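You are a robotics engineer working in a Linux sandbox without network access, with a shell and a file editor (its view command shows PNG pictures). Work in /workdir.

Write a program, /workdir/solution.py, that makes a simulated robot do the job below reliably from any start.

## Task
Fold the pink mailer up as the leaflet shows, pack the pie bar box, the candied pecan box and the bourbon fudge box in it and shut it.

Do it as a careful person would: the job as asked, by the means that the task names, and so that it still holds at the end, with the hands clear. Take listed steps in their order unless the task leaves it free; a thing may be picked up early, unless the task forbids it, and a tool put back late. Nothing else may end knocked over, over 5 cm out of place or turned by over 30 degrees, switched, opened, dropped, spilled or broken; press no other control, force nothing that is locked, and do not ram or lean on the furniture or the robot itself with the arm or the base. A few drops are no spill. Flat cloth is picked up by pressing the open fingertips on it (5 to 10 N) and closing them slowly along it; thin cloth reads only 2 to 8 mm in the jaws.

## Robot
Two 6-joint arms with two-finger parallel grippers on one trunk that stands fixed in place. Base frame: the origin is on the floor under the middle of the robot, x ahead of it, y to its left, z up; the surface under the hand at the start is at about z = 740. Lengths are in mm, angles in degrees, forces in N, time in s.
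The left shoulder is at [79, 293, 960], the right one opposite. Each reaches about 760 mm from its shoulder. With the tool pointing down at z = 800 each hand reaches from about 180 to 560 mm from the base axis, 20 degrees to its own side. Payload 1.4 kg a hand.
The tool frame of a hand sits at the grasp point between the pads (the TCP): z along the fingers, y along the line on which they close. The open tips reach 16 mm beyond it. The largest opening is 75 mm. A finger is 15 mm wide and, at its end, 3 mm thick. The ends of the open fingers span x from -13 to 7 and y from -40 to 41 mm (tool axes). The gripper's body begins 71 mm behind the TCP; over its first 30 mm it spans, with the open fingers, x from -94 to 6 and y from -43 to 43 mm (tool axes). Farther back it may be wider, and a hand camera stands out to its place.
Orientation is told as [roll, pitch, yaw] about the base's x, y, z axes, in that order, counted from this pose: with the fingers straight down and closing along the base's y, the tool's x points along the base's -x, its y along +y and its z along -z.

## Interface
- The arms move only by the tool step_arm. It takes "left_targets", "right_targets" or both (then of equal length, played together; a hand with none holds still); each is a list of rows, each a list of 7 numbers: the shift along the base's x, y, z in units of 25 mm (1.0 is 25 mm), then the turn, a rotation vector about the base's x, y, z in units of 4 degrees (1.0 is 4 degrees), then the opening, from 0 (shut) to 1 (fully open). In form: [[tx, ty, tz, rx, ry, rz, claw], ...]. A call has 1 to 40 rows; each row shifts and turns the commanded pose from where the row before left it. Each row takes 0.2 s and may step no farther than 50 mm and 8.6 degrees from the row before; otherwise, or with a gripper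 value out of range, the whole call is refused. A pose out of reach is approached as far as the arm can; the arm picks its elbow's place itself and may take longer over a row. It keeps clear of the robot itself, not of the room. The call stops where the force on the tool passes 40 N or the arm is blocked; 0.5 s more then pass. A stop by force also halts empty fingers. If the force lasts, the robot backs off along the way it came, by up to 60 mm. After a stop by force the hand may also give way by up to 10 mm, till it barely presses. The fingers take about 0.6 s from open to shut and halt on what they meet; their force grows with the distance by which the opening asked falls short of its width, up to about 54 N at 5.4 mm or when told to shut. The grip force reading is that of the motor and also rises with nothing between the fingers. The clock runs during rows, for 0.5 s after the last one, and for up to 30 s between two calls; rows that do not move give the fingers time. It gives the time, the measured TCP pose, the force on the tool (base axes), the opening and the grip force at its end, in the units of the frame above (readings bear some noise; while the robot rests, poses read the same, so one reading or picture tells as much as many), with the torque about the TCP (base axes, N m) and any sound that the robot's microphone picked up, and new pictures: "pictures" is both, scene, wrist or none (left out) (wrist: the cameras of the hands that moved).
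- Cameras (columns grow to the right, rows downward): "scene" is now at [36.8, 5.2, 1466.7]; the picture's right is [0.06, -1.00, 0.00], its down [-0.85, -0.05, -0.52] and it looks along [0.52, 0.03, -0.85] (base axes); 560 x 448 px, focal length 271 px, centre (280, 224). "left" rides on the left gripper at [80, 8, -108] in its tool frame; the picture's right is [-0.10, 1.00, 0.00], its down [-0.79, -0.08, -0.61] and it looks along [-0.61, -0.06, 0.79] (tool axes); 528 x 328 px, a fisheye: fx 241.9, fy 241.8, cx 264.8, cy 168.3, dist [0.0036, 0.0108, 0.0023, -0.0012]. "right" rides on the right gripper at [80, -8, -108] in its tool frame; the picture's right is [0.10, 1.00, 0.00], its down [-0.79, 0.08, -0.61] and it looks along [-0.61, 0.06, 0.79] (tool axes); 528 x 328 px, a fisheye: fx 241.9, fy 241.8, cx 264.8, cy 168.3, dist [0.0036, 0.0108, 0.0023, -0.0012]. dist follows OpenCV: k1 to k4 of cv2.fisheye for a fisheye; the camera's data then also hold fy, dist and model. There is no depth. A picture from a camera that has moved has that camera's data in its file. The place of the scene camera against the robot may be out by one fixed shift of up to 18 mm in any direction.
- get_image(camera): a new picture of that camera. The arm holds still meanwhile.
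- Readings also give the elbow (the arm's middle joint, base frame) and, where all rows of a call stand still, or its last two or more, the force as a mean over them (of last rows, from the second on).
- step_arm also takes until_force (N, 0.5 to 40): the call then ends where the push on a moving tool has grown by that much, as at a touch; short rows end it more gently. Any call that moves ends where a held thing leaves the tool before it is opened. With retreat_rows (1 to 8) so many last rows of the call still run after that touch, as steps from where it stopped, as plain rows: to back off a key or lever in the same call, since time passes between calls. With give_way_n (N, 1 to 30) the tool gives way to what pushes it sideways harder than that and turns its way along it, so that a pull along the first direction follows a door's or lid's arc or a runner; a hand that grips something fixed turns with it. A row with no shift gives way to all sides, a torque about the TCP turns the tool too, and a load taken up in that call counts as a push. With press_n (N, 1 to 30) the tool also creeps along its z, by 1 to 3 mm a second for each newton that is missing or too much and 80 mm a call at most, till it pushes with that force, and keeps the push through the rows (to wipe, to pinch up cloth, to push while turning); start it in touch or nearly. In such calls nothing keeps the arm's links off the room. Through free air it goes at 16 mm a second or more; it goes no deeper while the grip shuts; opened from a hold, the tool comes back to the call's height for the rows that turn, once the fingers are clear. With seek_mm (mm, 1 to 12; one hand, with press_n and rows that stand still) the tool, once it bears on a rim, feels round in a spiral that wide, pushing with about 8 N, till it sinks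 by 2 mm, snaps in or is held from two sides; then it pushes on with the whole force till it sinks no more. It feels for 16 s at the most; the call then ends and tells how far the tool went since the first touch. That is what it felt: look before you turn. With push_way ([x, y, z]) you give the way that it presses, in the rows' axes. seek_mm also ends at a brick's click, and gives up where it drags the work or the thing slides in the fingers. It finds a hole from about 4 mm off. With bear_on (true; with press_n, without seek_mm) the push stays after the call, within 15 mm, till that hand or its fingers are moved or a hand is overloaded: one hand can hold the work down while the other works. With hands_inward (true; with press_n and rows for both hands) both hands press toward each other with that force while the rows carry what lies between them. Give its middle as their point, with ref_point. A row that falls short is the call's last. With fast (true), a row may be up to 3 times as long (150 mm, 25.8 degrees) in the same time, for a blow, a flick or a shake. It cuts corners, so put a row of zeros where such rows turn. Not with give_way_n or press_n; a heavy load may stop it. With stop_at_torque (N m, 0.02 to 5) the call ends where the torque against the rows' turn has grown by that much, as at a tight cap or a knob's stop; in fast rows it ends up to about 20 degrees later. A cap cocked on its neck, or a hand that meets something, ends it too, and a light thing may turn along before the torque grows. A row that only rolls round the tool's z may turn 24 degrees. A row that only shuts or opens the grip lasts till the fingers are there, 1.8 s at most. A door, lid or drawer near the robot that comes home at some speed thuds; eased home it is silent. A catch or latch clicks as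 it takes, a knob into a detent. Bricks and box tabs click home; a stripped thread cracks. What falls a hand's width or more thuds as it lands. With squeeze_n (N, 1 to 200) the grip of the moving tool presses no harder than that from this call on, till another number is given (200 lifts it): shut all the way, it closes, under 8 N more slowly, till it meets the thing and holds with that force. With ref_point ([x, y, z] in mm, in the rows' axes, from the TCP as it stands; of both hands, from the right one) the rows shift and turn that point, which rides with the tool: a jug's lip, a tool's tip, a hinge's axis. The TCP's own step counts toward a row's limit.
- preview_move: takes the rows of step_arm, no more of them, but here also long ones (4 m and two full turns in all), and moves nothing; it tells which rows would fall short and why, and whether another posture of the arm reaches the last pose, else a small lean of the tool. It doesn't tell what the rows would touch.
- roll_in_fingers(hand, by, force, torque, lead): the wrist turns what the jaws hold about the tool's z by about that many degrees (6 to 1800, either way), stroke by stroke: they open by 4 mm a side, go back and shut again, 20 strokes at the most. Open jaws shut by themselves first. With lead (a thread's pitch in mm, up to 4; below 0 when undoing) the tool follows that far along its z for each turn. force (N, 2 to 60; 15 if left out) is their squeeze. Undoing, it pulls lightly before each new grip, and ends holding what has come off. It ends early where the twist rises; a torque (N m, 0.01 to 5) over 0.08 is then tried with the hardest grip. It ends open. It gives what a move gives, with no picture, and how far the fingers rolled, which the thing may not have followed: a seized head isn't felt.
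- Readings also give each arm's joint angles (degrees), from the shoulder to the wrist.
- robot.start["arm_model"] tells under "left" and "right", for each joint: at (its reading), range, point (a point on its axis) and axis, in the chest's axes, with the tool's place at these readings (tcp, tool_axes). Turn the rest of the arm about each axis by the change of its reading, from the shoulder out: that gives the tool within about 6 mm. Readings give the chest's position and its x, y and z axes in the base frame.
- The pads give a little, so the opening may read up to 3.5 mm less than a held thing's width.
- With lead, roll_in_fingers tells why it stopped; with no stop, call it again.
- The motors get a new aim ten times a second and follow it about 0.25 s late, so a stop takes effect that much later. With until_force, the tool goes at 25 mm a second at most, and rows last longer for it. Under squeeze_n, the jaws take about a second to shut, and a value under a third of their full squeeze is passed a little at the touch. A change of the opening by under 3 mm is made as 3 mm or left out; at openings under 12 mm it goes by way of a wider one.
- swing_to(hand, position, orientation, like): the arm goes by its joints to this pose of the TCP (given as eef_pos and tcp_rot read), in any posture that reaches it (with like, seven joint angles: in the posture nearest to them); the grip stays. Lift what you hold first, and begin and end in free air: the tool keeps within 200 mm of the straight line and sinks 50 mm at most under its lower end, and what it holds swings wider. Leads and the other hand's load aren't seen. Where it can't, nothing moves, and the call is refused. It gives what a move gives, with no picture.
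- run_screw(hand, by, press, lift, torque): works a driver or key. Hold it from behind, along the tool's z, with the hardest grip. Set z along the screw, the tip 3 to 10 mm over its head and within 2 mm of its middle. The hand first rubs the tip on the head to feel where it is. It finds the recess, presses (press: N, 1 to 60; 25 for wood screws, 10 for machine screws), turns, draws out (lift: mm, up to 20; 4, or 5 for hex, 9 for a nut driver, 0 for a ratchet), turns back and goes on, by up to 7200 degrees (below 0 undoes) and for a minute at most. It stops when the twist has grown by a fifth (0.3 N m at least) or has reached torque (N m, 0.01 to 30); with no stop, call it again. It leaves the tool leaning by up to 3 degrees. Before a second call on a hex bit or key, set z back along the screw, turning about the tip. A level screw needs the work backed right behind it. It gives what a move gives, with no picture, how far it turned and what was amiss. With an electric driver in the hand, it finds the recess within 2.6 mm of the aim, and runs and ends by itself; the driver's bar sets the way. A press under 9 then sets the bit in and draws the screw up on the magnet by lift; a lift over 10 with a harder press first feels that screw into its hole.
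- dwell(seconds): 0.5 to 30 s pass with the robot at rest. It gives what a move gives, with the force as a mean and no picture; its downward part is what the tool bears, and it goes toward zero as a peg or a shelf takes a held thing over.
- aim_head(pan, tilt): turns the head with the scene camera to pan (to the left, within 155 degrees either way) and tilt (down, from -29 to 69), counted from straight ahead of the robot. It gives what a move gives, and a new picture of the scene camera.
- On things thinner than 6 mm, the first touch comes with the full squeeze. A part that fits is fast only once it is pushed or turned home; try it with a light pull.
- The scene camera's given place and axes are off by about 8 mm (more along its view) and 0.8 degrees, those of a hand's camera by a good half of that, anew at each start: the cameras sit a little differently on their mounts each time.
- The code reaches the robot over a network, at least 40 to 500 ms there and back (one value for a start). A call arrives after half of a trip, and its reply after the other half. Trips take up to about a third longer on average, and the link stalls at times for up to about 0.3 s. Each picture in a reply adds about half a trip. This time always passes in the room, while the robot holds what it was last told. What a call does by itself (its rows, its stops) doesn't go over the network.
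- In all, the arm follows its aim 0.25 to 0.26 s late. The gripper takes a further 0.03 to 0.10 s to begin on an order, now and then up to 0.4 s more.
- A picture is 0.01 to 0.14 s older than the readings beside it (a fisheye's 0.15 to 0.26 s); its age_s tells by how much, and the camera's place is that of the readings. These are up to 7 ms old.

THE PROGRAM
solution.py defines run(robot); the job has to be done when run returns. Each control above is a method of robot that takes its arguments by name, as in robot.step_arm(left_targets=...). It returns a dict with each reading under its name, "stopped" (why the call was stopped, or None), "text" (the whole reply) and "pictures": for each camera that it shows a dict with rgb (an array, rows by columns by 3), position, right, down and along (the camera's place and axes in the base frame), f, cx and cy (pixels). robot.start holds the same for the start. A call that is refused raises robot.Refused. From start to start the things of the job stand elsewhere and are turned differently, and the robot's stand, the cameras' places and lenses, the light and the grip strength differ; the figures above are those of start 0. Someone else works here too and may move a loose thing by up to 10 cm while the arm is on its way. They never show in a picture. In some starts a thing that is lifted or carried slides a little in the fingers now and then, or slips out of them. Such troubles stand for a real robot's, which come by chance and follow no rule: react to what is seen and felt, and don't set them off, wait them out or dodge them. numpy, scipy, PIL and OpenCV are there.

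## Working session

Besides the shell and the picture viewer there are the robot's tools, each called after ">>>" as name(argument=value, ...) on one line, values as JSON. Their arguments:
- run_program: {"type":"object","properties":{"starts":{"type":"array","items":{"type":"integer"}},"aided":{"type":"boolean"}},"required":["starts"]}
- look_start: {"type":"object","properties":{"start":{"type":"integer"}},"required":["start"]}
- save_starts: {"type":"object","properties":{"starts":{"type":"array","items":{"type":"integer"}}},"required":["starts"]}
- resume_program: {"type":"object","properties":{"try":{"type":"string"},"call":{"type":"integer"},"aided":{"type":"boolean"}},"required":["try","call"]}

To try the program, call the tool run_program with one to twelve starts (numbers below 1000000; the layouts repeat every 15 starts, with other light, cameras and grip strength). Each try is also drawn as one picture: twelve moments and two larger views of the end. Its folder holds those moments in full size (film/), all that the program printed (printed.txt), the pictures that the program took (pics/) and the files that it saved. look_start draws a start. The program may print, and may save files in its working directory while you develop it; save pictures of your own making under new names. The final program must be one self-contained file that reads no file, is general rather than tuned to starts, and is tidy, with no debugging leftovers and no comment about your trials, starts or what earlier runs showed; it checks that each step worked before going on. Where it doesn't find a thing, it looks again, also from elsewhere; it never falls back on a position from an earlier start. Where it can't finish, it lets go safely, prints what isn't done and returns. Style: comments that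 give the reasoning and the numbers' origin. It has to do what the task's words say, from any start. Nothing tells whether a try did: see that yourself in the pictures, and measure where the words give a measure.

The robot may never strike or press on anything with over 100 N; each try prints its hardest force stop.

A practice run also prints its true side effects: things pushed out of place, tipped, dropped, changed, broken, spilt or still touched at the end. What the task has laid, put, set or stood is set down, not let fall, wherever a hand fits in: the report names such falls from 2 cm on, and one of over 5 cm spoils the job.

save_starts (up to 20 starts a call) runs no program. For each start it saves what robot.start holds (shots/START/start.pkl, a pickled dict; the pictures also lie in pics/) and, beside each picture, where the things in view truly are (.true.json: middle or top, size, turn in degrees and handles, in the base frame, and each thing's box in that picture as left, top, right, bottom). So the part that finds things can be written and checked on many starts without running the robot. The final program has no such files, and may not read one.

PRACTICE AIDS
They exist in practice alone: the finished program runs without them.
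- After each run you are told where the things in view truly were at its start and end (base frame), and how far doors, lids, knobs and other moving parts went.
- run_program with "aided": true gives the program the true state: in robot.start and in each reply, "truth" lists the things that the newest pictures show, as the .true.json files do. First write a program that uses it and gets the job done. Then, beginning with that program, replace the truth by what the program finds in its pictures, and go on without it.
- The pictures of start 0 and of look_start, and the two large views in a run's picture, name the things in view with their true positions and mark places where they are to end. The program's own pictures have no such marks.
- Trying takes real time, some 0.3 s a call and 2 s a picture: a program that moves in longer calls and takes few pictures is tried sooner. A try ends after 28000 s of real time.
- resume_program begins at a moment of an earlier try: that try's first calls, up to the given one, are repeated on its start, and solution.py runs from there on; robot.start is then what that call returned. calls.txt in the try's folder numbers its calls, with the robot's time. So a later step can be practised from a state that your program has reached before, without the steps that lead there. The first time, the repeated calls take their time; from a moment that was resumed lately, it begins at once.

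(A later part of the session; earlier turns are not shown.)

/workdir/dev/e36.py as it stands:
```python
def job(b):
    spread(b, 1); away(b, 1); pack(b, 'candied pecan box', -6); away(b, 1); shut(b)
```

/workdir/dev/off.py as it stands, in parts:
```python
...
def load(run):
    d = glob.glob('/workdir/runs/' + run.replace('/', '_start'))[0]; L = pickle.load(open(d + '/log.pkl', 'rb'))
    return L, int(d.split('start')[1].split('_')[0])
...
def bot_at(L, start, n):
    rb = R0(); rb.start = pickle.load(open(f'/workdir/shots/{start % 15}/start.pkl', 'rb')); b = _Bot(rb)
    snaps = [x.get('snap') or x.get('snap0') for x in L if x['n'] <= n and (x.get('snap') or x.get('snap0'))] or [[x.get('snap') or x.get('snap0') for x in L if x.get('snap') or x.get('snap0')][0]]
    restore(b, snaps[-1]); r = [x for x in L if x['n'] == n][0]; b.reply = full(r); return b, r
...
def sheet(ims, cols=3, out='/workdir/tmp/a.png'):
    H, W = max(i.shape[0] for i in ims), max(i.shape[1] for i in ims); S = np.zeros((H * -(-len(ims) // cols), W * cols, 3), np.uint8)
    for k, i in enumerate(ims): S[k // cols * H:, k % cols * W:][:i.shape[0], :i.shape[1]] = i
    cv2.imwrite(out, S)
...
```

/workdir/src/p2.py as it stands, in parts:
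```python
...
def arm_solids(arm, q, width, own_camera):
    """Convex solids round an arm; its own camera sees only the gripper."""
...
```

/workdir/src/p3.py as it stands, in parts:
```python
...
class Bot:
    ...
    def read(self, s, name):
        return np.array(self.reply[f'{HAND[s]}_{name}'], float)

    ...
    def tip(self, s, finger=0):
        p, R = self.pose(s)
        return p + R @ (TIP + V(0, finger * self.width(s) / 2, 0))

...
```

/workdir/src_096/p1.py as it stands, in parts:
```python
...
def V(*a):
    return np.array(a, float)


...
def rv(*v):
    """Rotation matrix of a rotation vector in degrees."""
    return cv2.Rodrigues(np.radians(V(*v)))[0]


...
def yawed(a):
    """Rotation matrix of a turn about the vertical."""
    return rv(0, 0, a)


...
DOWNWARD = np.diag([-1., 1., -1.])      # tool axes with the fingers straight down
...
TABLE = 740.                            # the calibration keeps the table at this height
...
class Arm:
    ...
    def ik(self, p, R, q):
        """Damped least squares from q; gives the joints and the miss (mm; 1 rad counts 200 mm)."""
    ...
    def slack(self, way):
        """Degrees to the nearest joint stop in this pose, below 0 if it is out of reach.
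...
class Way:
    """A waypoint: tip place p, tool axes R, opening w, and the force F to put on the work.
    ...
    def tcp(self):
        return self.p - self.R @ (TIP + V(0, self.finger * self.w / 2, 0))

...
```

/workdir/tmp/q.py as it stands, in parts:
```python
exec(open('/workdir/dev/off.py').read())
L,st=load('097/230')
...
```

```bash
cd /workdir && cat src/dbg.py && cat dev/off.py && for s in 237 238; do echo "=== $s"; grep -n -v "^ *$" runs/098_start$s/trace.txt | cut -c1-220 | head -40; done
```

```text
# ================================================================ development harness (not in the final file)
import pickle, sys, time, traceback, base64
LOG = []; OUT = []; G = dict(n=0, truth={}, gauge=np.zeros(3), t0=time.time())
TN = {'lid': 'lid', 'tuck flap': 'tuck', 'front wall': 'front', 'back wall': 'back'}
for _sd in ('left', 'right'):
    for _a, _b in (('inner wall', 'inner'), ('wall top', 'top'), ('outer wall', 'outer'), ('lid wing', 'wing'), ('back ear', 'back ear'), ('front ear', 'front ear')): TN[_sd + ' ' + _a] = _sd + ' ' + _b
def short(n): w = n.split(); return n[:2] if len(w) == 1 else w[0][0].upper() + (w[1][:2] if len(w) == 2 else w[1][0] + 'e')
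def say(*a, loud=False):
    OUT.append(' '.join(map(str, a)))
    if loud: print(OUT[-1])
def true_box(T=None):
    b = Box(); b.tilt = 0
    for t in (T or G['truth']).values():
        if t['name'] == 'pink mailer': b.state[:3] = V(*t['centre'][:2], wrap(t['yaw'] + 90)); b.tilt = t['tilt']
        if 'now' in t and t['name'][12:] in TN: b[TN[t['name'][12:]]] = t['now']
    return b
def fmt(v): return ','.join(f'{x:.0f}' for x in v)
def state_line(b, names=None): return f"M[{fmt(b.pose)}]" + (f"t{b.tilt}" if getattr(b, 'tilt', 0) else '') + ' ' + ' '.join(f'{short(n)}{b[n]:.0f}' for n in NAMES[1:] if abs(b[n]) > 2 and (names is None or n in names))
def caller():
    f = sys._getframe(1); o = []
    while f:
        if f.f_code.co_name not in ('go', 'via', '_via', '<listcomp>', 'call', 'caller', 'convey', 'look_from', 'work', 'run', '<lambda>', 'wrapped') and f.f_code.co_name in globals(): o.append(f'{f.f_code.co_name}:{f.f_lineno}')
        f = f.f_back
    return o[0] if o else ''
class Spy:
    def __init__(s, robot): s.r = robot; s.start = robot.start; s.Refused = robot.Refused; s.bot = None
    def __getattr__(s, name):
        def call(**kw):
            who = caller(); extra = name == 'step_arm' and 'pictures' not in kw and FILM and who.split(':')[0] in FILM and all(r[-1][:6] == [0] * 6 for k, r in kw.items() if k.endswith('targets'))
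            if extra: kw['pictures'] = FILM_CAMS
            if type(s.r).__name__ == 'Fake': s.r.tag = who
            r = getattr(s.r, name)(**kw); G['n'] += 1
            if type(s.r).__name__ == 'Fake': return r
            seen = [t['name'][12:] for t in r.get('truth', [])] if r.get('pictures') else []
            if seen: G['truth'].update({t['name']: t for t in r['truth']})
            d = dict(r); d.update(n=G['n'], tag=who, T=dict(G['truth'])); d['pictures'] = {k: {**p, 'rgb': cv2.imencode('.jpg' if extra else '.png', np.ascontiguousarray(p['rgb'][..., ::-1]))[1].ravel()} for k, p in (r.get('pictures') or {}).items()}; LOG.append(d)
            b = s.bot; old = b.reply; b.reply = r; o = f"{G['n']} {who}"; tb = true_box(); ref = tb.but(tb.pose + G['gauge']) if seen else b.box
            for k in HAND:
                if HAND[k] + '_targets' in kw or r['stopped']: o += f" {HAND[k][0]}[{fmt(ref.from_base(b.tip(k)))}]F[{fmt(b.read(k, 'ft_force') @ ref.axes)}]w{b.width(k):.0f}"
            b.reply = old
            if seen: o += ' ' + state_line(tb, [TN.get(n) for n in seen])
            note = [l[:120] for l in r['text'].split('\n') if ' hand' in l or 'sound' in l or 'heard' in l or 'click' in l]
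            say(o, *note)
            if r['stopped'] and 'held' not in r['stopped'] or 'out of reach' in r['text']: say('  !', G['n'], who, note[0][:100] if note else '', loud=True)
            return r
        return call
def snapshot(bot): return pickle.dumps({**{k: v for k, v in bot.__dict__.items() if k not in ('robot', 'reply', 'arm', 'target', 'box')}, 'offsets': {s: bot.arm[s].offsets for s in HAND}, 'state': bot.box.state, 'gauge': G['gauge'], 'n': G['n']})
def restore(bot, blob):
    d = pickle.loads(blob); bot.box = Box(); bot.box.state = d.pop('state'); G['gauge'] = d.pop('gauge'); G['n'] = d.pop('n')
    for s, o in d.pop('offsets').items(): bot.arm[s].offsets = o
    bot.__dict__.update(d); bot.packed = dict(bot.packed); bot.tries = collections.Counter(bot.tries); bot.latched = bot.latched if isinstance(bot.latched, set) else {s for s, n in bot.latched.items() if n}; bot.target = {s: post(s) for s in HAND}
_measure = measure
def measure(*a):
    r = _measure(*a); G['m'] = r[0]; return r
_survey = survey
def survey(bot, doubt=False):
    before = bot.box.state.copy(); t = time.time(); _survey(bot, doubt); creases = NAMES[1:] if doubt else bot.bending; last = [r for r in LOG if r.get('pictures') or r is LOG[0]][-1]; last.update(before=before, creases=creases)
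    tb = true_box()
    if G['truth']:
        if not G['gauge'].any(): G['gauge'] = V(*(bot.box.pose - tb.pose)[:2], wrap(bot.box.pose[2] - tb.pose[2]))
        e = bot.box.state - tb.state; e[:3] -= G['gauge']; e[2] = wrap(e[2])
        seen = [TN.get(t['name'][12:]) for t in last.get('truth', [])]
        bad = {n: e[2 + k] for k, n in enumerate(NAMES) if k and n in seen and abs(e[2 + k]) > 6}
        say(f"== {G['n']} {G.get('step', '')} {state_line(tb)} | m{G.get('m', 0):.2f} e[{fmt(e[:3])}]", *[f'{short(n)}{v:+.0f}' for n, v in bad.items()])
        if CHEAT:
            if abs(e[:3]).max() > 6: bot.box.state[:3] -= e[:3]
            for n, v in bad.items():
                if abs(v) > 10: bot.box[n] = tb[n]
    else: say(f"== {G['n']} {G.get('step', '')} {state_line(bot.box)} | m{G.get('m', 0):.2f}")
    if bot.packed or 'pack' in G.get('step', ''):
        ref = tb.but(tb.pose + G['gauge']); o = f"{G['n']}   packed"
        for n in GOODS:
            t = G['truth'].get(n + ' box')
            if t: o += f" {n[:3]} T[{fmt(tb.from_base(V(*t['centre'])))},{wrap(2 * (t['yaw'] + 90 - tb.pose[2])) / 2:.0f}]t{t['tilt']}"
            if n in bot.packed: o += f"[{fmt(bot.packed[n])}]"
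        say(o)
    LOG[-1]['snap'] = snapshot(bot); G['step'] = ''
    if STOP and STOP(bot): raise SystemExit
def _wrap(f):
    def wrapped(bot, *a):
        G['step'] = f.__name__ + (str([x for x in a if not isinstance(x, np.ndarray)]) if a else ''); G.setdefault('path', []).append(G['step'].replace('[]', '').replace(' ', ''))
        try: return f(bot, *a)
        except Failed as e: G['step'] += ' FAILED'; say('  FAILED', G['n'], G['step'], str(e)[:70], loud=True); raise
    wrapped.__name__ = f.__name__; return wrapped
for _n in 'calibrate park drag carry prise_lid crease_tuck crease_front raise_walls fold_ear crease_side roll_side open_lid fold_wing pack spread shut press_lid reopen'.split():
    if _n in globals(): globals()[_n] = _wrap(globals()[_n])
_locate = locate_goods
def locate_goods(bot, names):
    _locate(bot, names); o = f"-- {G['n']} goods"
    for n in names:
        t = G['truth'].get(n + ' box'); p = bot.goods.get(n)
        o += f" {n[:3]} " + ('NONE' if p is None else f'[{fmt(p)}]') + (f"e[{fmt([*(p[:2] - t['centre'][:2]), wrap(2 * (p[2] - t['yaw'] - 90)) / 2])}]" if t and p is not None else '')
    say(o); LOG[-1]['snap0'] = snapshot(bot)
_run, _Bot = run, Bot
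def Bot(robot): robot.bot = _Bot(robot); return robot.bot
def run(robot):
    spy = Spy(robot)
    try:
        if RESUME:
            bot = Bot(spy); restore(bot, base64.b64decode(RESUME))
            try: survey(bot, True); work(bot)
            except Failed as e: print('Not finished:', e)
        else: _run(spy)
    except SystemExit: pass
    except Exception: print(traceback.format_exc()[-900:])
    finally:
        if type(robot).__name__ != 'Fake':
            pickle.dump(LOG, open('log.pkl', 'wb')); open('trace.txt', 'w').write('\n'.join(OUT) + '\n')
CHEAT = True; FILM = (); FILM_CAMS = 'scene'; RESUME = None; STOP = None
_scan = scan_creases
def scan_creases(views, box, names):
    _scan(views, box, names)
    if sys._getframe(1).f_code.co_name != 'survey': say(G['n'], 'scan', state_line(box, names))
SPLIT = ()
_via = via
def via(bot, s, *ways, **o):
    if sys._getframe(1).f_code.co_name in SPLIT and 'hold' in o: return all([_via(bot, s, w, **o) for w in ways])
    return _via(bot, s, *ways, **o)
# offline helpers for logs of the new program
import pickle, glob, sys, json
exec(''.join(open(f'/workdir/src/{n}.py').read() for n in ('p1','p2','p3','p4','p5','p6','dbg')))
np.set_printoptions(precision=1, suppress=True, linewidth=200)
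def load(run):
    d = glob.glob('/workdir/runs/' + run.replace('/', '_start'))[0]; L = pickle.load(open(d + '/log.pkl', 'rb'))
    return L, int(d.split('start')[1].split('_')[0])
def full(r): return {**r, 'pictures': {k: {**p, 'rgb': cv2.imdecode(p['rgb'], 1)[..., ::-1]} for k, p in r['pictures'].items()}}
class R0: pass
def bot_at(L, start, n):
    rb = R0(); rb.start = pickle.load(open(f'/workdir/shots/{start % 15}/start.pkl', 'rb')); b = _Bot(rb)
    snaps = [x.get('snap') or x.get('snap0') for x in L if x['n'] <= n and (x.get('snap') or x.get('snap0'))] or [[x.get('snap') or x.get('snap0') for x in L if x.get('snap') or x.get('snap0')][0]]
    restore(b, snaps[-1]); r = [x for x in L if x['n'] == n][0]; b.reply = full(r); return b, r
def draw(view, box, rgb, f=1., goods=()):
    im = cv2.resize(np.ascontiguousarray(rgb[..., ::-1]), None, fx=f, fy=f, interpolation=cv2.INTER_CUBIC)
    im[cv2.resize(view.hidden, None, fx=f, fy=f) > 0, 0] = 170
    X, uv, n, K, inner = visible_edges(view, *box.frames())
    for p, b in zip(uv, inner): cv2.circle(im, tuple(np.round((p + .5) * f - .5).astype(int)), 1, (255, 255, 0) if b else (0, 255, 0), -1)
    for P in goods: cv2.polylines(im, [cv2.convexHull(np.round((view.project(P) + .5) * f - .5).astype(np.int32))], True, (255, 0, 0))
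    return im
def sheet(ims, cols=3, out='/workdir/tmp/a.png'):
    H, W = max(i.shape[0] for i in ims), max(i.shape[1] for i in ims); S = np.zeros((H * -(-len(ims) // cols), W * cols, 3), np.uint8)
    for k, i in enumerate(ims): S[k // cols * H:, k % cols * W:][:i.shape[0], :i.shape[1]] = i
    cv2.imwrite(out, S)
def show(run, calls, f=1.):
    L, st = load(run); ims = []
    for n in calls:
        b, r = bot_at(L, st, n)
        for s, v in b.views().items():
            im = draw(v, b.box, b.reply['pictures'][HAND.get(s, 'scene')]['rgb'], f * (1 if s else 1.5))
            im = cv2.rotate(im, cv2.ROTATE_180) if s else im[int(130 * f):int(458 * f), int(156 * f):int(684 * f)].copy()
            cv2.putText(im, f'{st}/{n}', (4, 16), 0, .55, (0, 255, 255), 2); ims.append(im)
    return ims
if __name__ == '__main__' and len(sys.argv) > 2 and sys.argv[0].endswith('off.py'): sheet(show(sys.argv[1], list(map(int, sys.argv[2:]))))
=== 237
1:1 find_blank:790 l[254,541,211]F[-1,-4,-2]w0 r[254,-540,210]F[-2,4,-2]w0
2:2 find_blank:791 M[363,-15,-44] 
3:3 calibrate:821 l[-78,133,169]F[-2,-1,-1]w30 r[159,-113,169]F[-3,-2,-1]w30 M[363,-15,-44] 
4:4 calibrate:821 l[-99,126,119]F[3,1,0]w30 r[82,-62,120]F[1,2,1]w30 M[363,-15,-44] 
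5:5 calibrate:821 l[16,110,81]F[-1,-1,1]w30 r[211,-91,81]F[-2,-2,1]w30 M[363,-15,-44] 
6:6 calibrate:821 l[-12,125,70]F[1,0,2]w30 r[154,-49,70]F[0,-1,2]w30 M[363,-15,-44] 
7:7 calibrate:821 l[-139,113,60]F[-1,-1,-0]w30 r[68,-103,60]F[2,1,-2]w30 M[363,-15,-44] 
8:8 calibrate:821 l[-57,12,71]F[-3,-1,0]w30 r[109,-160,69]F[0,-1,-2]w30 M[363,-15,-44] 
9:9 calibrate:821 l[13,137,90]F[-3,-1,0]w30 r[167,-22,90]F[-1,-3,1]w30 M[363,-15,-44] 
10:10 calibrate:821 l[-75,161,109]F[-1,-0,-1]w30 r[119,-40,109]F[-0,-2,-0]w30 M[363,-15,-44] 
11:11 calibrate:821 l[-71,57,99]F[3,1,-1]w30 r[153,-176,99]F[-1,-1,-0]w30 M[363,-15,-44] 
12:12 calibrate:821 l[-33,175,60]F[-3,-2,1]w30 r[203,-70,60]F[-2,-2,-0]w30 M[363,-15,-44] 
13:13 calibrate:821 l[-76,119,148]F[3,1,0]w30 r[76,-41,148]F[2,2,-0]w30 M[363,-15,-44] 
14:14 calibrate:821 l[14,80,60]F[-3,-2,2]w30 r[180,-91,60]F[2,1,-1]w30 M[363,-15,-44] 
15:15 calibrate:824 l[-462,325,210]F[-0,-4,-1]w0 r[288,-450,209]F[-2,-0,0]w0 M[363,-15,-44] 
16:16 locate_goods:920 l[-461,324,211]F[0,-0,1]w0 r[284,-460,210]F[-0,-0,-0]w0
17:17 locate_goods:923 M[363,-15,-44] 
18:18 locate_goods:923 M[363,-15,-44] 
19:19 locate_goods:923 M[363,-15,-44] 
20:20 locate_goods:920 l[-171,204,219]F[-1,-3,-1]w0 r[181,-166,220]F[-3,-2,-1]w0
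21:21 locate_goods:923 M[363,-15,-44] 
22:22 locate_goods:923 M[363,-15,-44] 
23:23 locate_goods:923 M[363,-15,-44] 
24:-- 23 goods pie [307,302,125]e[0,-6,-1] can [542,260,104]e[5,4,8] bou [429,-340,78]e[3,9,1]
25:24 pick:986 r[266,-177,71]F[0,-0,1]w72 M[363,-15,-44] 
26:25 pick:998 r[269,-193,12]F[0,-0,1]w72
27:26 pick:999 r[270,-192,10]F[2,3,1]w46
28:27 pick:1000 r[270,-192,43]F[1,0,-3]w46
29:28 lay_aside:1043 r[277,-294,36]F[-3,-0,-0]w46
30:29 lower:1017 l[-170,205,219]F[0,-1,0]w0 r[277,-294,9]F[-1,-0,2]w46 stopped in row 8 (right hand): the force on the tool changed by as much as was asked; the commanded pose now lies on the
31:  ! 29 lower:1017 stopped in row 8 (right hand): the force on the tool changed by as much as was asked; the commanded 
32:30 lay_aside:1048 r[277,-294,78]F[0,0,-2]w68
33:31 locate_goods:920 l[-460,322,209]F[1,-3,-2]w0 r[282,-459,210]F[-4,-0,-2]w0
34:32 locate_goods:923 M[363,-15,-44] 
35:33 locate_goods:923 M[363,-15,-44] 
36:34 locate_goods:923 M[363,-15,-44] 
37:35 locate_goods:920 l[-171,204,220]F[-3,-3,-2]w0 r[180,-166,219]F[2,2,1]w0
38:36 locate_goods:923 M[363,-15,-44] 
39:37 locate_goods:923 M[363,-15,-44] 
40:38 locate_goods:923 M[363,-15,-44] 
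=== 238
1:1 find_blank:790 l[254,542,210]F[-2,-3,-1]w0 r[255,-541,210]F[-2,4,-1]w0
2:2 find_blank:791 M[452,54,-34] 
3:3 calibrate:821 l[-124,90,169]F[-2,-1,-1]w31 r[65,-192,170]F[-2,-2,-1]w31 M[452,54,-34] 
4:4 calibrate:821 l[-146,86,120]F[2,2,0]w31 r[-1,-130,121]F[2,0,0]w31 M[452,54,-34] 
5:5 calibrate:821 l[-37,52,80]F[-2,-2,1]w31 r[118,-181,81]F[0,1,0]w31 M[452,54,-34] 
6:6 calibrate:821 l[-62,71,69]F[-1,-1,1]w31 r[72,-126,71]F[-0,-0,2]w31 M[452,54,-34] 
7:7 calibrate:821 l[-189,79,60]F[0,0,0]w31 r[-22,-165,59]F[2,1,-2]w31 M[452,54,-34] 
8:8 calibrate:821 l[-124,-33,69]F[-3,-0,-0]w31 r[8,-229,70]F[0,-0,-0]w31 M[452,54,-34] 
9:9 calibrate:821 l[-32,77,90]F[-2,1,0]w31 r[91,-102,91]F[0,0,0]w31 M[452,54,-34] 
10:10 calibrate:821 l[-118,116,108]F[-1,1,-1]w31 r[39,-113,111]F[0,1,0]w31 M[452,54,-34] 
11:11 calibrate:821 l[-131,15,99]F[1,0,-1]w31 r[48,-253,98]F[1,0,-0]w31 M[452,54,-34] 
12:12 calibrate:821 l[-72,124,61]F[-3,-1,0]w31 r[117,-156,60]F[-3,-2,1]w31 M[452,54,-34] 
13:13 calibrate:821 l[-126,78,147]F[2,1,-2]w31 r[-3,-107,148]F[3,2,-0]w31 M[452,54,-34] 
14:14 calibrate:821 l[-43,22,60]F[0,-0,1]w31 r[89,-174,59]F[2,3,-2]w31 M[452,54,-34] 
15:15 calibrate:824 l[-433,294,209]F[0,-0,0]w0 r[170,-600,209]F[-3,1,-1]w0 M[452,54,-34] 
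16:16 locate_goods:920 l[-436,294,209]F[0,-4,-1]w0 r[181,-589,209]F[1,0,1]w0
17:17 locate_goods:923 M[452,54,-34] 
18:18 locate_goods:923 M[452,54,-34] 
19:19 locate_goods:923 M[452,54,-34] 
20:-- 19 goods pie [408,411,160]e[-2,-6,-3] can [689,332,96]e[-3,-10,-3] bou [497,-209,136]e[-6,-8,-2]
21:20 rake:973 l[79,403,43]F[-3,-1,0]w20
22:21 rake:975 l[-23,323,87]F[1,0,-2]w20
23:22 locate_goods:920 l[-436,293,213]F[-1,-5,-2]w0 r[182,-589,209]F[1,0,0]w0
24:23 locate_goods:923 M[452,54,-34] 
25:24 locate_goods:923 M[452,54,-34] 
26:25 locate_goods:923 M[452,54,-34] 
27:26 locate_goods:920 l[-171,135,220]F[-2,-1,-0]w0 r[124,-284,219]F[-3,-2,-1]w0
28:27 locate_goods:923 M[452,54,-34] 
29:28 locate_goods:923 M[452,54,-34] 
30:29 locate_goods:923 M[452,54,-34] 
31:30 locate_goods:920 l[-436,292,212]F[0,3,2]w0 r[182,-588,209]F[-3,2,-2]w0
32:31 locate_goods:923 M[452,54,-34] 
33:32 locate_goods:923 M[452,54,-34] 
34:33 locate_goods:923 M[452,54,-34] 
35:-- 33 goods pie [409,411,161]e[0,-6,-2] can NONE bou [496,-209,134]e[-8,-8,-4]
36:34 pick:986 r[169,-189,70]F[-0,-0,0]w72 M[452,54,-34] 
37:35 pick:998 r[172,-181,10]F[-1,-1,2]w72
38:36 pick:999 r[172,-181,10]F[0,-0,2]w46
39:37 pick:1000 r[172,-181,41]F[1,-1,-3]w46
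40:38 lay_aside:1043 r[199,-424,36]F[0,0,0]w46
```

```bash
cd /workdir && cat > tmp/t1.py <<'E'
exec(open('/workdir/dev/off.py').read())
L,st=load('098/238')
last=None
for r in L[:60]:
    t=r['T'].get('candied pecan box')
    if t and (last is None or np.linalg.norm(V(*t['centre'])-last)>2):
        last=V(*t['centre']); print(r['n'],r['tag'],t['centre'],t['yaw'],t['tilt'])
for n in (19,20,21):
    b,r=bot_at(L,st,n); print(n,b.tip(1),r['text'][:300].replace('\n',' | '))
E
python3 tmp/t1.py; grep -n "goods" runs/098_start237/trace.txt | cut -c1-200 | grep -v locate_goods; cat runs/098_start238/printed.txt | tail -20
```

```text
2 find_blank:791 [692.0, 342.0, 750.0] 9.0 0
23 locate_goods:923 [758.0, 327.0, 750.0] 6.0 0
19 [257.  539.5 949.7] time_s: 52.0 | left_eef_pos: [253.3, 545.1, 968.3] | left_tcp_rot: [-7.8, -7.7, 1.3] | left_ft_force: [-1.2, -2.4, -1.4] | left_ft_torque: [0.02, -0.01, 0.01] | left_width: 0.0 | left_gripper_force: 43.9 | left_joint angles: [-51.4, 16.0, 0.0, 88.3, 76.8, 79.1, -50.7] | left_elbow: [118.1, 371.9, 1214.0] | right_eef_
20 [741.6 332.9 782.9] time_s: 61.3 | left_eef_pos: [730.6, 339.5, 795.5] | left_tcp_rot: [-0.2, -46.4, 4.0] | left_ft_force: [-3.4, 0.7, 0.4] | left_ft_torque: [0.0, -0.05, -0.06] | left_width: 19.9 | left_gripper_force: 0.0 | left_joint angles: [-3.3, 76.8, 0.0, 33.1, 23.6, 90.2, 0.4] | left_elbow: [336.9, 315.9, 1019.8] | right_eef_pos:
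21 [611.8 326.3 827.5] time_s: 66.5 | left_eef_pos: [603.3, 331.9, 840.4] | left_tcp_rot: [-0.2, -46.0, 4.1] | left_ft_force: [1.3, -0.7, -2.4] | left_ft_torque: [0.0, -0.05, -0.01] | left_width: 19.9 | left_gripper_force: 0.0 | left_joint angles: [-3.3, 38.5, 0.0, 95.7, -0.2, 90.4, 0.5] | left_elbow: [244.1, 311.1, 1167.2] | right_eef_pos
24:-- 23 goods pie [307,302,125]e[0,-6,-1] can [542,260,104]e[5,4,8] bou [429,-340,78]e[3,9,1]
41:-- 38 goods pie [308,301,127]e[1,-6,1] can [544,262,88]e[6,6,-8] bou [377,-405,-4]e[3,10,-4]
62:-- 57 goods pie NONE can [542,260,104]e[5,4,8] bou [377,-405,0]e[3,10,0]
81:-- 74 goods pie [383,406,-2]e[4,-4,-1] can [501,416,0]e[3,4,1] bou [378,-408,0]e[4,7,0]
407:-- 327 goods pie NONE can [507,416,-4]e[9,4,-3] bou [378,-408,-4]e[4,7,-4]
427:-- 341 goods pie NONE can [506,416,0]e[8,4,1] bou [378,-406,-1]e[4,8,-1]
458:-- 363 goods pie NONE can [506,416,-1]e[8,4,0] bou [377,-405,-1]e[3,10,-1]
477:-- 376 goods pie NONE can [502,415,-3]e[4,3,-2] bou [377,-406,-4]e[3,9,-4]
496:-- 389 goods pie NONE can [501,417,0]e[3,5,1] bou [377,-408,-4]e[3,7,-4]
515:-- 402 goods pie NONE can [505,419,-4]e[7,7,-3] bou [378,-406,-1]e[4,9,-1]
  ! 39 lower:1017 stopped in row 8 (right hand): the force on the tool changed by as much as was asked; the commanded 
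  ! 297 lower:1017 stopped in row 8 (left hand): the force on the tool changed by as much as was asked; the commanded p
  FAILED 312 pack['candied pecan'] FAILED the candied pecan box is not to be seen
  FAILED 325 pack['candied pecan'] FAILED the candied pecan box is not to be seen
  FAILED 338 pack['candied pecan'] FAILED the candied pecan box is not to be seen
  FAILED 352 pack['candied pecan'] FAILED the candied pecan box is not to be seen
  FAILED 365 pack['candied pecan'] FAILED the candied pecan box is not to be seen
  FAILED 379 pack['candied pecan'] FAILED the candied pecan box is not to be seen
Not done: packing the candied pecan box, packing the bourbon fudge box, shutting the lid (pack candied pecan did not work).
```

```bash
cd /workdir && cat src/p1.py
```

```text
"""Fold a flat roll-end mailer, pack three small boxes in it and shut it.

Plan
  1. Find the flat blank and use its known outline to calibrate both arms and all three cameras.
  2. Put the goods out of the way, then fold in the leaflet's order: front and back walls, ears,
     side walls with their inner walls and tabs, lid wings.
  3. Pack the goods side by side and shut the lid with wings and tuck flap inside.
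After every step both hands withdraw and the three cameras measure the mailer's place and all its
creases. The next step is chosen from that measurement, so a step that failed is simply done again.

Units: mm, degrees, N. "Box frame": origin under the middle of the mailer's floor, X toward the lid,
Y to its left, Z up from the table. A side s is +1 for left and -1 for right.
"""
import collections
import contextlib
import copy
import re

import cv2
import numpy as np
from scipy.spatial.transform import Rotation

# ------------------------------------------------------------------------------------- geometry


def V(*a):
    return np.array(a, float)


def unit(v):
    return v / np.linalg.norm(v)


def cos(a):
    return np.cos(np.radians(a))


def sin(a):
    return np.sin(np.radians(a))


def wrap(a):
    return (a + 180) % 360 - 180


def rv(*v):
    """Rotation matrix of a rotation vector in degrees."""
    return cv2.Rodrigues(np.radians(V(*v)))[0]


def to_rv(R):
    """Rotation vector, in degrees, of a matrix."""
    return np.degrees(Rotation.from_matrix(R).as_rotvec())


def yawed(a):
    """Rotation matrix of a turn about the vertical."""
    return rv(0, 0, a)


UP = V(0, 0, 1)
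DOWNWARD = np.diag([-1., 1., -1.])      # tool axes with the fingers straight down
HAND = {1: 'left', -1: 'right'}
TIP = V(1, 0, 16)                       # fingertips in the tool frame
TABLE = 740.                            # the calibration keeps the table at this height
CARD = 2.6                              # thickness of the board


def lean(s, tilt, fwd=0, yaw=0):
    """Tool axes: turned inward by yaw, then leaning out to side s by tilt and pointing ahead by fwd."""
    return rv(-s * tilt, -fwd, 0) @ yawed(-s * yaw) @ DOWNWARD


def square(s, tilt, fwd):
    """Like lean, but the jaws close exactly across a crease that runs along X."""
    return rv(-s * tilt, 0, 0) @ rv(0, -fwd, 0) @ DOWNWARD


def _panels():
    """name: (parent, point on the hinge, direction away from it, outline), measured on the flat blank."""
    panels = {
        'floor': (None, None, None, [(-64, -103), (64, -103), (64, 103), (-64, 103)]),
        'front': ('floor', (-64, 0), (-1, 0), [(-64, -100), (-64, 100), (-127, 100), (-127, 12), (-119, 7),
                                               (-117, 0), (-119, -7), (-127, -12), (-127, -100)]),
        'back': ('floor', (64, 0), (1, 0), [(64, -100), (127, -100), (127, 100), (64, 100)]),
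        'lid': ('back', (127, 0), (1, 0), [(127, -93), (251, -93), (251, 93), (127, 93)]),
        'tuck': ('lid', (251, 0), (1, 0), [(251, -87), (290, -87), (303, -78), (308, -62), (308, 62),
                                           (303, 78), (290, 87), (251, 87)])}
    ear = [(66, 100), (125, 100), (122.5, 133), (110, 158.4), (66, 158.4)]
    wing = [(128, 92), (246.5, 92), (226, 145.5), (190, 146), (175, 142), (155, 130), (137.5, 113.5)]
    for s, side in HAND.items():
        for name, parent, y, outline in (
                ('front ear', 'front', 100, [(-x, y) for x, y in ear]),
                ('back ear', 'back', 100, ear),
                ('wing', 'lid', 92, wing),
                ('outer', 'floor', 103, [(-64, 103), (64, 103), (64, 166), (-64, 166)]),
                ('top', side + ' outer', 166, [(-62, 166), (62, 166), (62, 173), (-62, 173)]),
                ('inner', side + ' top', 173, [(-61, 173), (61, 173), (59.5, 233.5), (-59.5, 233.5)])):
            panels[f'{side} {name}'] = (parent, (0, s * y), (0, s), [(x, s * y) for x, y in outline])
    return panels


PANELS = _panels()
NAMES = list(PANELS)
PARENT = [NAMES.index(p[0]) if p[0] else -1 for p in PANELS.values()]
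HINGE = np.array([(*(p[1] or (0, 0)), 0) for p in PANELS.values()], float)
AXIS = np.array([(p[2][1], -p[2][0], 0) if p[2] else (0, 0, 0) for p in PANELS.values()], float)


class Box:
    """The mailer's state: x, y, yaw, then the angle of each panel against its parent."""

    def __init__(self, pose=(0, 0, 0)):
        self.state = np.r_[pose, np.zeros(len(NAMES) - 1)]

    def __getitem__(self, name):
        return self.state[2 + NAMES.index(name)]

    def __setitem__(self, name, angle):
        self.state[2 + NAMES.index(name)] = angle

    @property
    def pose(self):
        return self.state[:3]

    @property
    def axes(self):
        return yawed(self.state[2])

    def but(self, pose=None, **angles):
        """A copy with another pose or other angles."""
        box = copy.deepcopy(self)
        if pose is not None:
            box.state[:3] = pose
        for name, angle in angles.items():
            box[name] = angle
        return box

    def to_base(self, p):
        return V(*self.state[:2], TABLE) + np.asarray(p, float) @ self.axes.T

    def from_base(self, p):
        return (p - V(*self.state[:2], TABLE)) @ self.axes

    def frames(self):
        """For each panel the rotation and shift that take its flat coordinates to the base frame."""
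        Rs, ts = [self.axes], [self.to_base((0, 0, CARD / 2))]
        for k in range(1, len(NAMES)):
            R, t, Q = Rs[PARENT[k]], ts[PARENT[k]], rv(*AXIS[k] * self.state[2 + k])
            Rs.append(R @ Q)
            ts.append(t + R @ (HINGE[k] - Q @ HINGE[k]))
        return np.array(Rs), np.array(ts)

    def on(self, name, *p):
        """Box-frame place of the point that lies at p when the panel is flat."""
        Rs, ts = self.frames()
        k = NAMES.index(name)
        return self.from_base(Rs[k] @ V(*p) + ts[k])


class Arm:
    """Kinematics of one arm from the robot's own model."""

    def __init__(self, start, hand):
        model = start['arm_model'][hand]
        chest, origin = np.array(start['chest axes'], float).T, V(*start['chest position'])
        self.used = [i for i, r in enumerate(model['range']) if r[1] > r[0]]
        self.q0, self.limits, points, axes = (np.array(model[k], float)[self.used]
                                              for k in ('at', 'range', 'point', 'axis'))
        self.points = points @ chest.T + origin
        self.axes = np.array([unit(chest @ a) for a in axes])
        self.p0 = chest @ model['tcp'] + origin
        self.R0 = Rotation.from_matrix(chest @ np.array(model['tool_axes']).T).as_matrix()
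        self.offsets = np.zeros(6)      # true joint angles less their readings

    def fk(self, q):
        """TCP, tool axes, and a point and the direction of each joint's axis."""
        R, t, points, axes = np.eye(3), np.zeros(3), [], []
        for axis, point, angle in zip(self.axes, self.points, q - self.q0):
            points.append(R @ point + t)
            axes.append(R @ axis)
            Q = rv(*axis * angle)
            R, t = R @ Q, t + R @ (point - Q @ point)
        return R @ self.p0 + t, R @ self.R0, np.array(points), np.array(axes)

    def ik(self, p, R, q):
        """Damped least squares from q; gives the joints and the miss (mm; 1 rad counts 200 mm)."""
        for _ in range(40):
            p1, R1, points, axes = self.fk(q)
            miss = np.r_[p - p1, 200 * np.radians(to_rv(R @ R1.T))]
            if np.linalg.norm(miss) < .05:
                break
            J = np.vstack([np.cross(axes, p1 - points).T, 200 * axes.T])
            d = np.degrees(np.linalg.solve(J.T @ J + 25 * np.eye(6), J.T @ miss))
            q = np.clip(q + d * min(1, 20 / (abs(d).max() + 1e-9)), *self.limits.T)
        return q, np.linalg.norm(miss)

    def shifted(self, p, R, q, dq):
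        """The pose (p, R) near joints q after these joints have turned by dq."""
        (p1, R1), (p2, R2) = self.fk(q)[:2], self.fk(q + dq)[:2]
        return p + p2 - p1, R2 @ R1.T @ R

    def slack(self, way):
        """Degrees to the nearest joint stop in this pose, below 0 if it is out of reach.

        The elbow's last 15 degrees are not counted: a straight arm cannot push."""
        q, miss = self.ik(way.tcp(), way.R, self.q0)
        room = np.minimum(q - self.limits[:, 0], self.limits[:, 1] - q) - V(0, 0, 15, 0, 0, 0)
        return -miss if miss > 1 else room.min()


class Way:
    """A waypoint: tip place p, tool axes R, opening w, and the force F to put on the work.

    p is the place of the finger on the tool's +y or -y side (finger = 1, -1) or lies midway (0)."""

    def __init__(self, p, R, w=0., finger=0, F=(0, 0, 0)):
        self.p, self.R, self.w, self.finger, self.F = V(*p), R, w, finger, V(*F)

    def tcp(self):
        return self.p - self.R @ (TIP + V(0, self.finger * self.w / 2, 0))

    def but(self, shift=(0, 0, 0), w=None, F=None):
        """A shifted copy, or one with another opening or force."""
        return Way(self.p + shift, self.R, self.w if w is None else w, self.finger, self.F if F is None else F)
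```

```bash
cd /workdir && cat > tmp/t2.py <<'E'
import json,glob,numpy as np
for s in range(15):
    f=glob.glob(f'/workdir/shots/{s}/pics/*scene.true.json')[0]
    T=json.load(open(f)); T=T if isinstance(T,list) else T.get('things',T)
    o=f'{s:2d} '
    for t in T:
        if 'mailer' in t['name'] and t['name']!='pink mailer': continue
        c=t.get('centre') or t.get('top')
        d=np.hypot(c[0]-79,abs(c[1])-293)
        o+=f"{t['name'][:7]}({c[0]:.0f},{c[1]:.0f})"+(f"d{d:.0f} " if 'box' in t['name'] else ' ')
    print(o)
E
python3 tmp/t2.py
```

```text
 0 pink ma(470,28) pie bar(590,273)d511 candied(342,393)d281 bourbon(421,-357)d348 
 1 pink ma(386,111) pie bar(444,466)d404 candied(369,318)d291 bourbon(318,-193)d259 
 2 pink ma(334,-128) pie bar(298,241)d225 candied(446,277)d367 bourbon(596,-369)d523 
 3 pink ma(358,141) pie bar(598,341)d521 candied(505,542)d493 bourbon(289,-182)d238 
 4 pink ma(428,-13) pie bar(386,239)d312 candied(382,495)d364 bourbon(528,-297)d449 
 5 pink ma(470,65) pie bar(444,399)d380 candied(618,373)d545 bourbon(423,-327)d346 
 6 pink ma(335,-20) pie bar(303,427)d261 candied(474,373)d403 bourbon(305,-387)d245 
 7 pink ma(439,204) pie bar(289,406)d238 candied(604,510)d568 bourbon(612,-178)d545 
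 8 pink ma(437,-52) pie bar(237,274)d159 candied(506,309)d427 bourbon(277,-392)d221 
 9 pink ma(412,-146) pie bar(375,321)d297 candied(476,441)d424 bourbon(409,-345)d334 
10 pink ma(403,2) pie bar(452,451)d405 candied(526,282)d447 bourbon(488,-385)d419 
11 pink ma(459,104) pie bar(402,491)d379 candied(571,464)d521 bourbon(499,-405)d435 
12 pink ma(363,-15) pie bar(307,307)d228 candied(537,256)d459 bourbon(426,-349)d351 
13 pink ma(452,54) pie bar(409,417)d353 candied(692,342)d615 bourbon(503,-201)d434 
14 pink ma(513,-51) pie bar(312,320)d235 candied(496,393)d429 bourbon(378,-222)d307 
```

```bash
cd /workdir && cat > tmp/t3.py <<'E'
exec(open('/workdir/dev/off.py').read())
L,st=load('098/238')
b,r=bot_at(L,st,19)
arm=b.arm[1]
print(arm.limits, arm.points[0])
for roll in (0,90,-90,180):
  for fwd in (33,46,55,60,66,72):
    R=rv(0,-fwd,0)@yawed(roll)@DOWNWARD
    best=None;best0=None
    for x in range(600,900,5):
        w=Way((x,293,TABLE+9),R,0)
        sl=arm.slack(w)
        if sl>-1: best=x
        if sl>-12 and arm.ik(w.tcp(),w.R,arm.q0)[1]<1: best0=x
    if best:
        w=Way((best,293,TABLE+9),R,0); q,_=arm.ik(w.tcp(),w.R,arm.q0)
        S=arm_solids(arm,q,0,False)
        print(roll,fwd,best-79,best0-79,q,[round(P[:,2].min()-TABLE) for P in S])
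    else: print(roll,fwd,None)
E
python3 tmp/t3.py
```

```text
[[-148.  173.]
 [ -88.  118.]
 [   2.  175.]
 [ -88.   88.]
 [   2.  178.]
 [-118.  118.]] [ 60.1 300.1 919.1]
0 33 616 616 [ 0.7 81.4 24.9 40.7 90.4  0.6] [3, 3, 63, 99, 54, 150, 188, 146, 107]
0 46 666 671 [ 0.7 82.7 28.9 22.4 90.5  0.5] [2, 2, 51, 86, 18, 150, 159, 134, 94]
0 55 696 701 [ 0.7 85.4 29.5 10.1 90.6  0.4] [1, 1, 42, 75, -7, 150, 133, 121, 80]
0 60 711 716 [ 0.7 88.  28.   4.  90.6  0.3] [1, 1, 36, 68, -20, 150, 116, 111, 72]
0 66 726 726 [ 0.7 91.3 26.1 -3.4 90.6  0.3] [1, 1, 29, 59, -36, 144, 94, 92, 60]
0 72 736 736 [  0.7  93.5  27.  -12.5  90.6   0.2] [1, 1, 22, 49, -52, 134, 71, 69, 47]
90 33 651 656 [-3.8 81.9 29.4 35.8 87.9 86.8] [5, 6, 43, 75, 98, 150, 164, 121, 82]
90 46 696 696 [-3.7 87.1 27.2 19.7 87.3 87.4] [4, 6, 25, 54, 77, 150, 127, 102, 61]
90 55 721 721 [-3.7 93.3 21.7 10.1 87.  87.9] [4, 6, 12, 38, 60, 135, 96, 84, 43]
90 60 731 731 [-3.7 96.8 18.8  4.4 86.8 88.2] [4, 6, 5, 29, 50, 119, 77, 72, 32]
90 66 736 736 [-3.7 95.9 26.4 -8.2 86.6 88.5] [4, 6, -4, 18, 38, 123, 53, 51, 19]
90 72 741 741 [ -3.7 100.2  23.3 -15.5  86.5  88.9] [-1, 6, -12, 6, 25, 103, 28, 26, 4]
-90 33 651 651 [  5.2  83.   27.1  37.   92.8 -85.6] [6, 5, 43, 75, 98, 150, 164, 121, 82]
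-90 46 696 696 [  5.1  88.4  24.6  21.2  93.7 -86.4] [6, 4, 25, 54, 77, 150, 127, 102, 61]
-90 55 716 721 [  5.1  89.4  29.6   6.   94.2 -87.1] [6, 4, 12, 38, 60, 150, 96, 84, 43]
-90 60 726 731 [  5.1  92.1  28.5  -0.5  94.4 -87.5] [6, 4, 5, 29, 50, 140, 77, 72, 33]
-90 66 736 736 [  5.   97.   23.9  -6.9  94.6 -87.9] [6, 4, -4, 18, 38, 118, 53, 51, 19]
-90 72 741 741 [  5.1 101.9  19.8 -13.6  94.8 -88.4] [6, -1, -12, 6, 25, 96, 28, 26, 5]
180 33 None
180 46 None
180 55 None
180 60 None
180 66 None
180 72 None
```

```bash
cd /workdir && cat > tmp/t4.py <<'E'
exec(open('/workdir/dev/off.py').read())
ims=[]
for run,calls in (('098/237',(48,49,50,320,321)),('098/238',(23,))):
    L,st=load(run)
    for n in calls:
        r=[x for x in L if x['n']==n][0]
        if 'scene' not in r['pictures']: print('no',n); continue
        im=cv2.imdecode(r['pictures']['scene']['rgb'],1); cv2.putText(im,f'{st}/{n}',(4,16),0,.55,(0,255,255),2); ims.append(im)
sheet(ims)
E
sed -n 50,62p runs/098_start237/trace.txt | cut -c1-100; sed -n 392,407p runs/098_start237/trace.txt | cut -c1-100; python3 tmp/t4.py
```

```text
46 locate_goods:920 l[-459,322,209]F[1,-4,-2]w0 r[284,-463,211]F[-3,-0,-2]w0
47 locate_goods:923 M[363,-15,-44] 
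48 locate_goods:923 M[363,-15,-44] 
49 locate_goods:923 M[363,-15,-44] 
50 locate_goods:920 l[-171,205,220]F[0,-1,1]w0 r[181,-167,220]F[-2,-2,-2]w0
51 locate_goods:923 M[363,-15,-44] 
52 locate_goods:923 M[363,-15,-44] 
53 locate_goods:923 M[363,-15,-44] 
54 locate_goods:920 l[-460,323,209]F[1,-2,-2]w0 r[284,-463,209]F[0,0,-1]w0
55 locate_goods:923 M[363,-15,-44] 
56 locate_goods:923 M[363,-15,-44] 
57 locate_goods:923 M[363,-15,-44] 
-- 57 goods pie NONE can [542,260,104]e[5,4,8] bou [377,-405,0]e[3,10,0]
315 scan M[394,-4,-7] li-28 tu49
315 scan M[392,-4,-6] li-28 tu49
== 315 open_lid M[387,-9,-6] fr91 ba89 li-24 tu44 Lfe86 Lbe82 Lwi95 Lou90 Lto83 Lin96 Rfe87 Rbe81 Rw
316 locate_goods:920 l[-190,528,210]F[-1,-3,-2]w0 r[-82,-549,210]F[-3,3,-1]w0
317 locate_goods:923 M[387,-9,-6] 
318 locate_goods:923 M[387,-9,-6] 
319 locate_goods:923 M[387,-9,-6] 
320 locate_goods:920 l[-35,257,219]F[-3,-1,-1]w0 r[16,-251,219]F[-3,0,-1]w0
321 locate_goods:923 M[387,-9,-6] ba89 li-24 tu44 Lwi95 Lou90 Lto83 Lin96 Rwi95 Rou90 Rto83 Rin96
322 locate_goods:923 M[387,-9,-6] ba89 li-24 tu44 Lwi95 Lou90 Lto83 Lin96 Rwi95 Rou90 Rto83 Rin96
323 locate_goods:923 M[387,-9,-6] ba89 li-24 tu44 Lwi95 Lou90 Lto83 Lin96 Rwi95 Rou90 Rto83 Rin96
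324 locate_goods:920 l[-191,526,210]F[-2,-3,-2]w0 r[-82,-548,211]F[-2,3,-2]w0
325 locate_goods:923 M[387,-9,-6] 
326 locate_goods:923 M[387,-9,-6] 
327 locate_goods:923 M[387,-9,-6] 
-- 327 goods pie NONE can [507,416,-4]e[9,4,-3] bou [378,-408,-4]e[4,7,-4]
no 50
no 320
```

```bash
cd /workdir && cat > tmp/t4.py <<'E'
exec(open('/workdir/dev/off.py').read())
ims=[]
for run,calls in (('098/237',(47,51,55,317,321)),('098/238',(23,))):
    L,st=load(run)
    for n in calls:
        r=[x for x in L if x['n']==n][0]
        if 'scene' not in r['pictures']: print('no',n); continue
        im=cv2.imdecode(r['pictures']['scene']['rgb'],1); cv2.putText(im,f'{st}/{n}',(4,16),0,.55,(0,255,255),2); ims.append(im)
sheet(ims)
E
python3 tmp/t4.py
```

```text
(no output)
```

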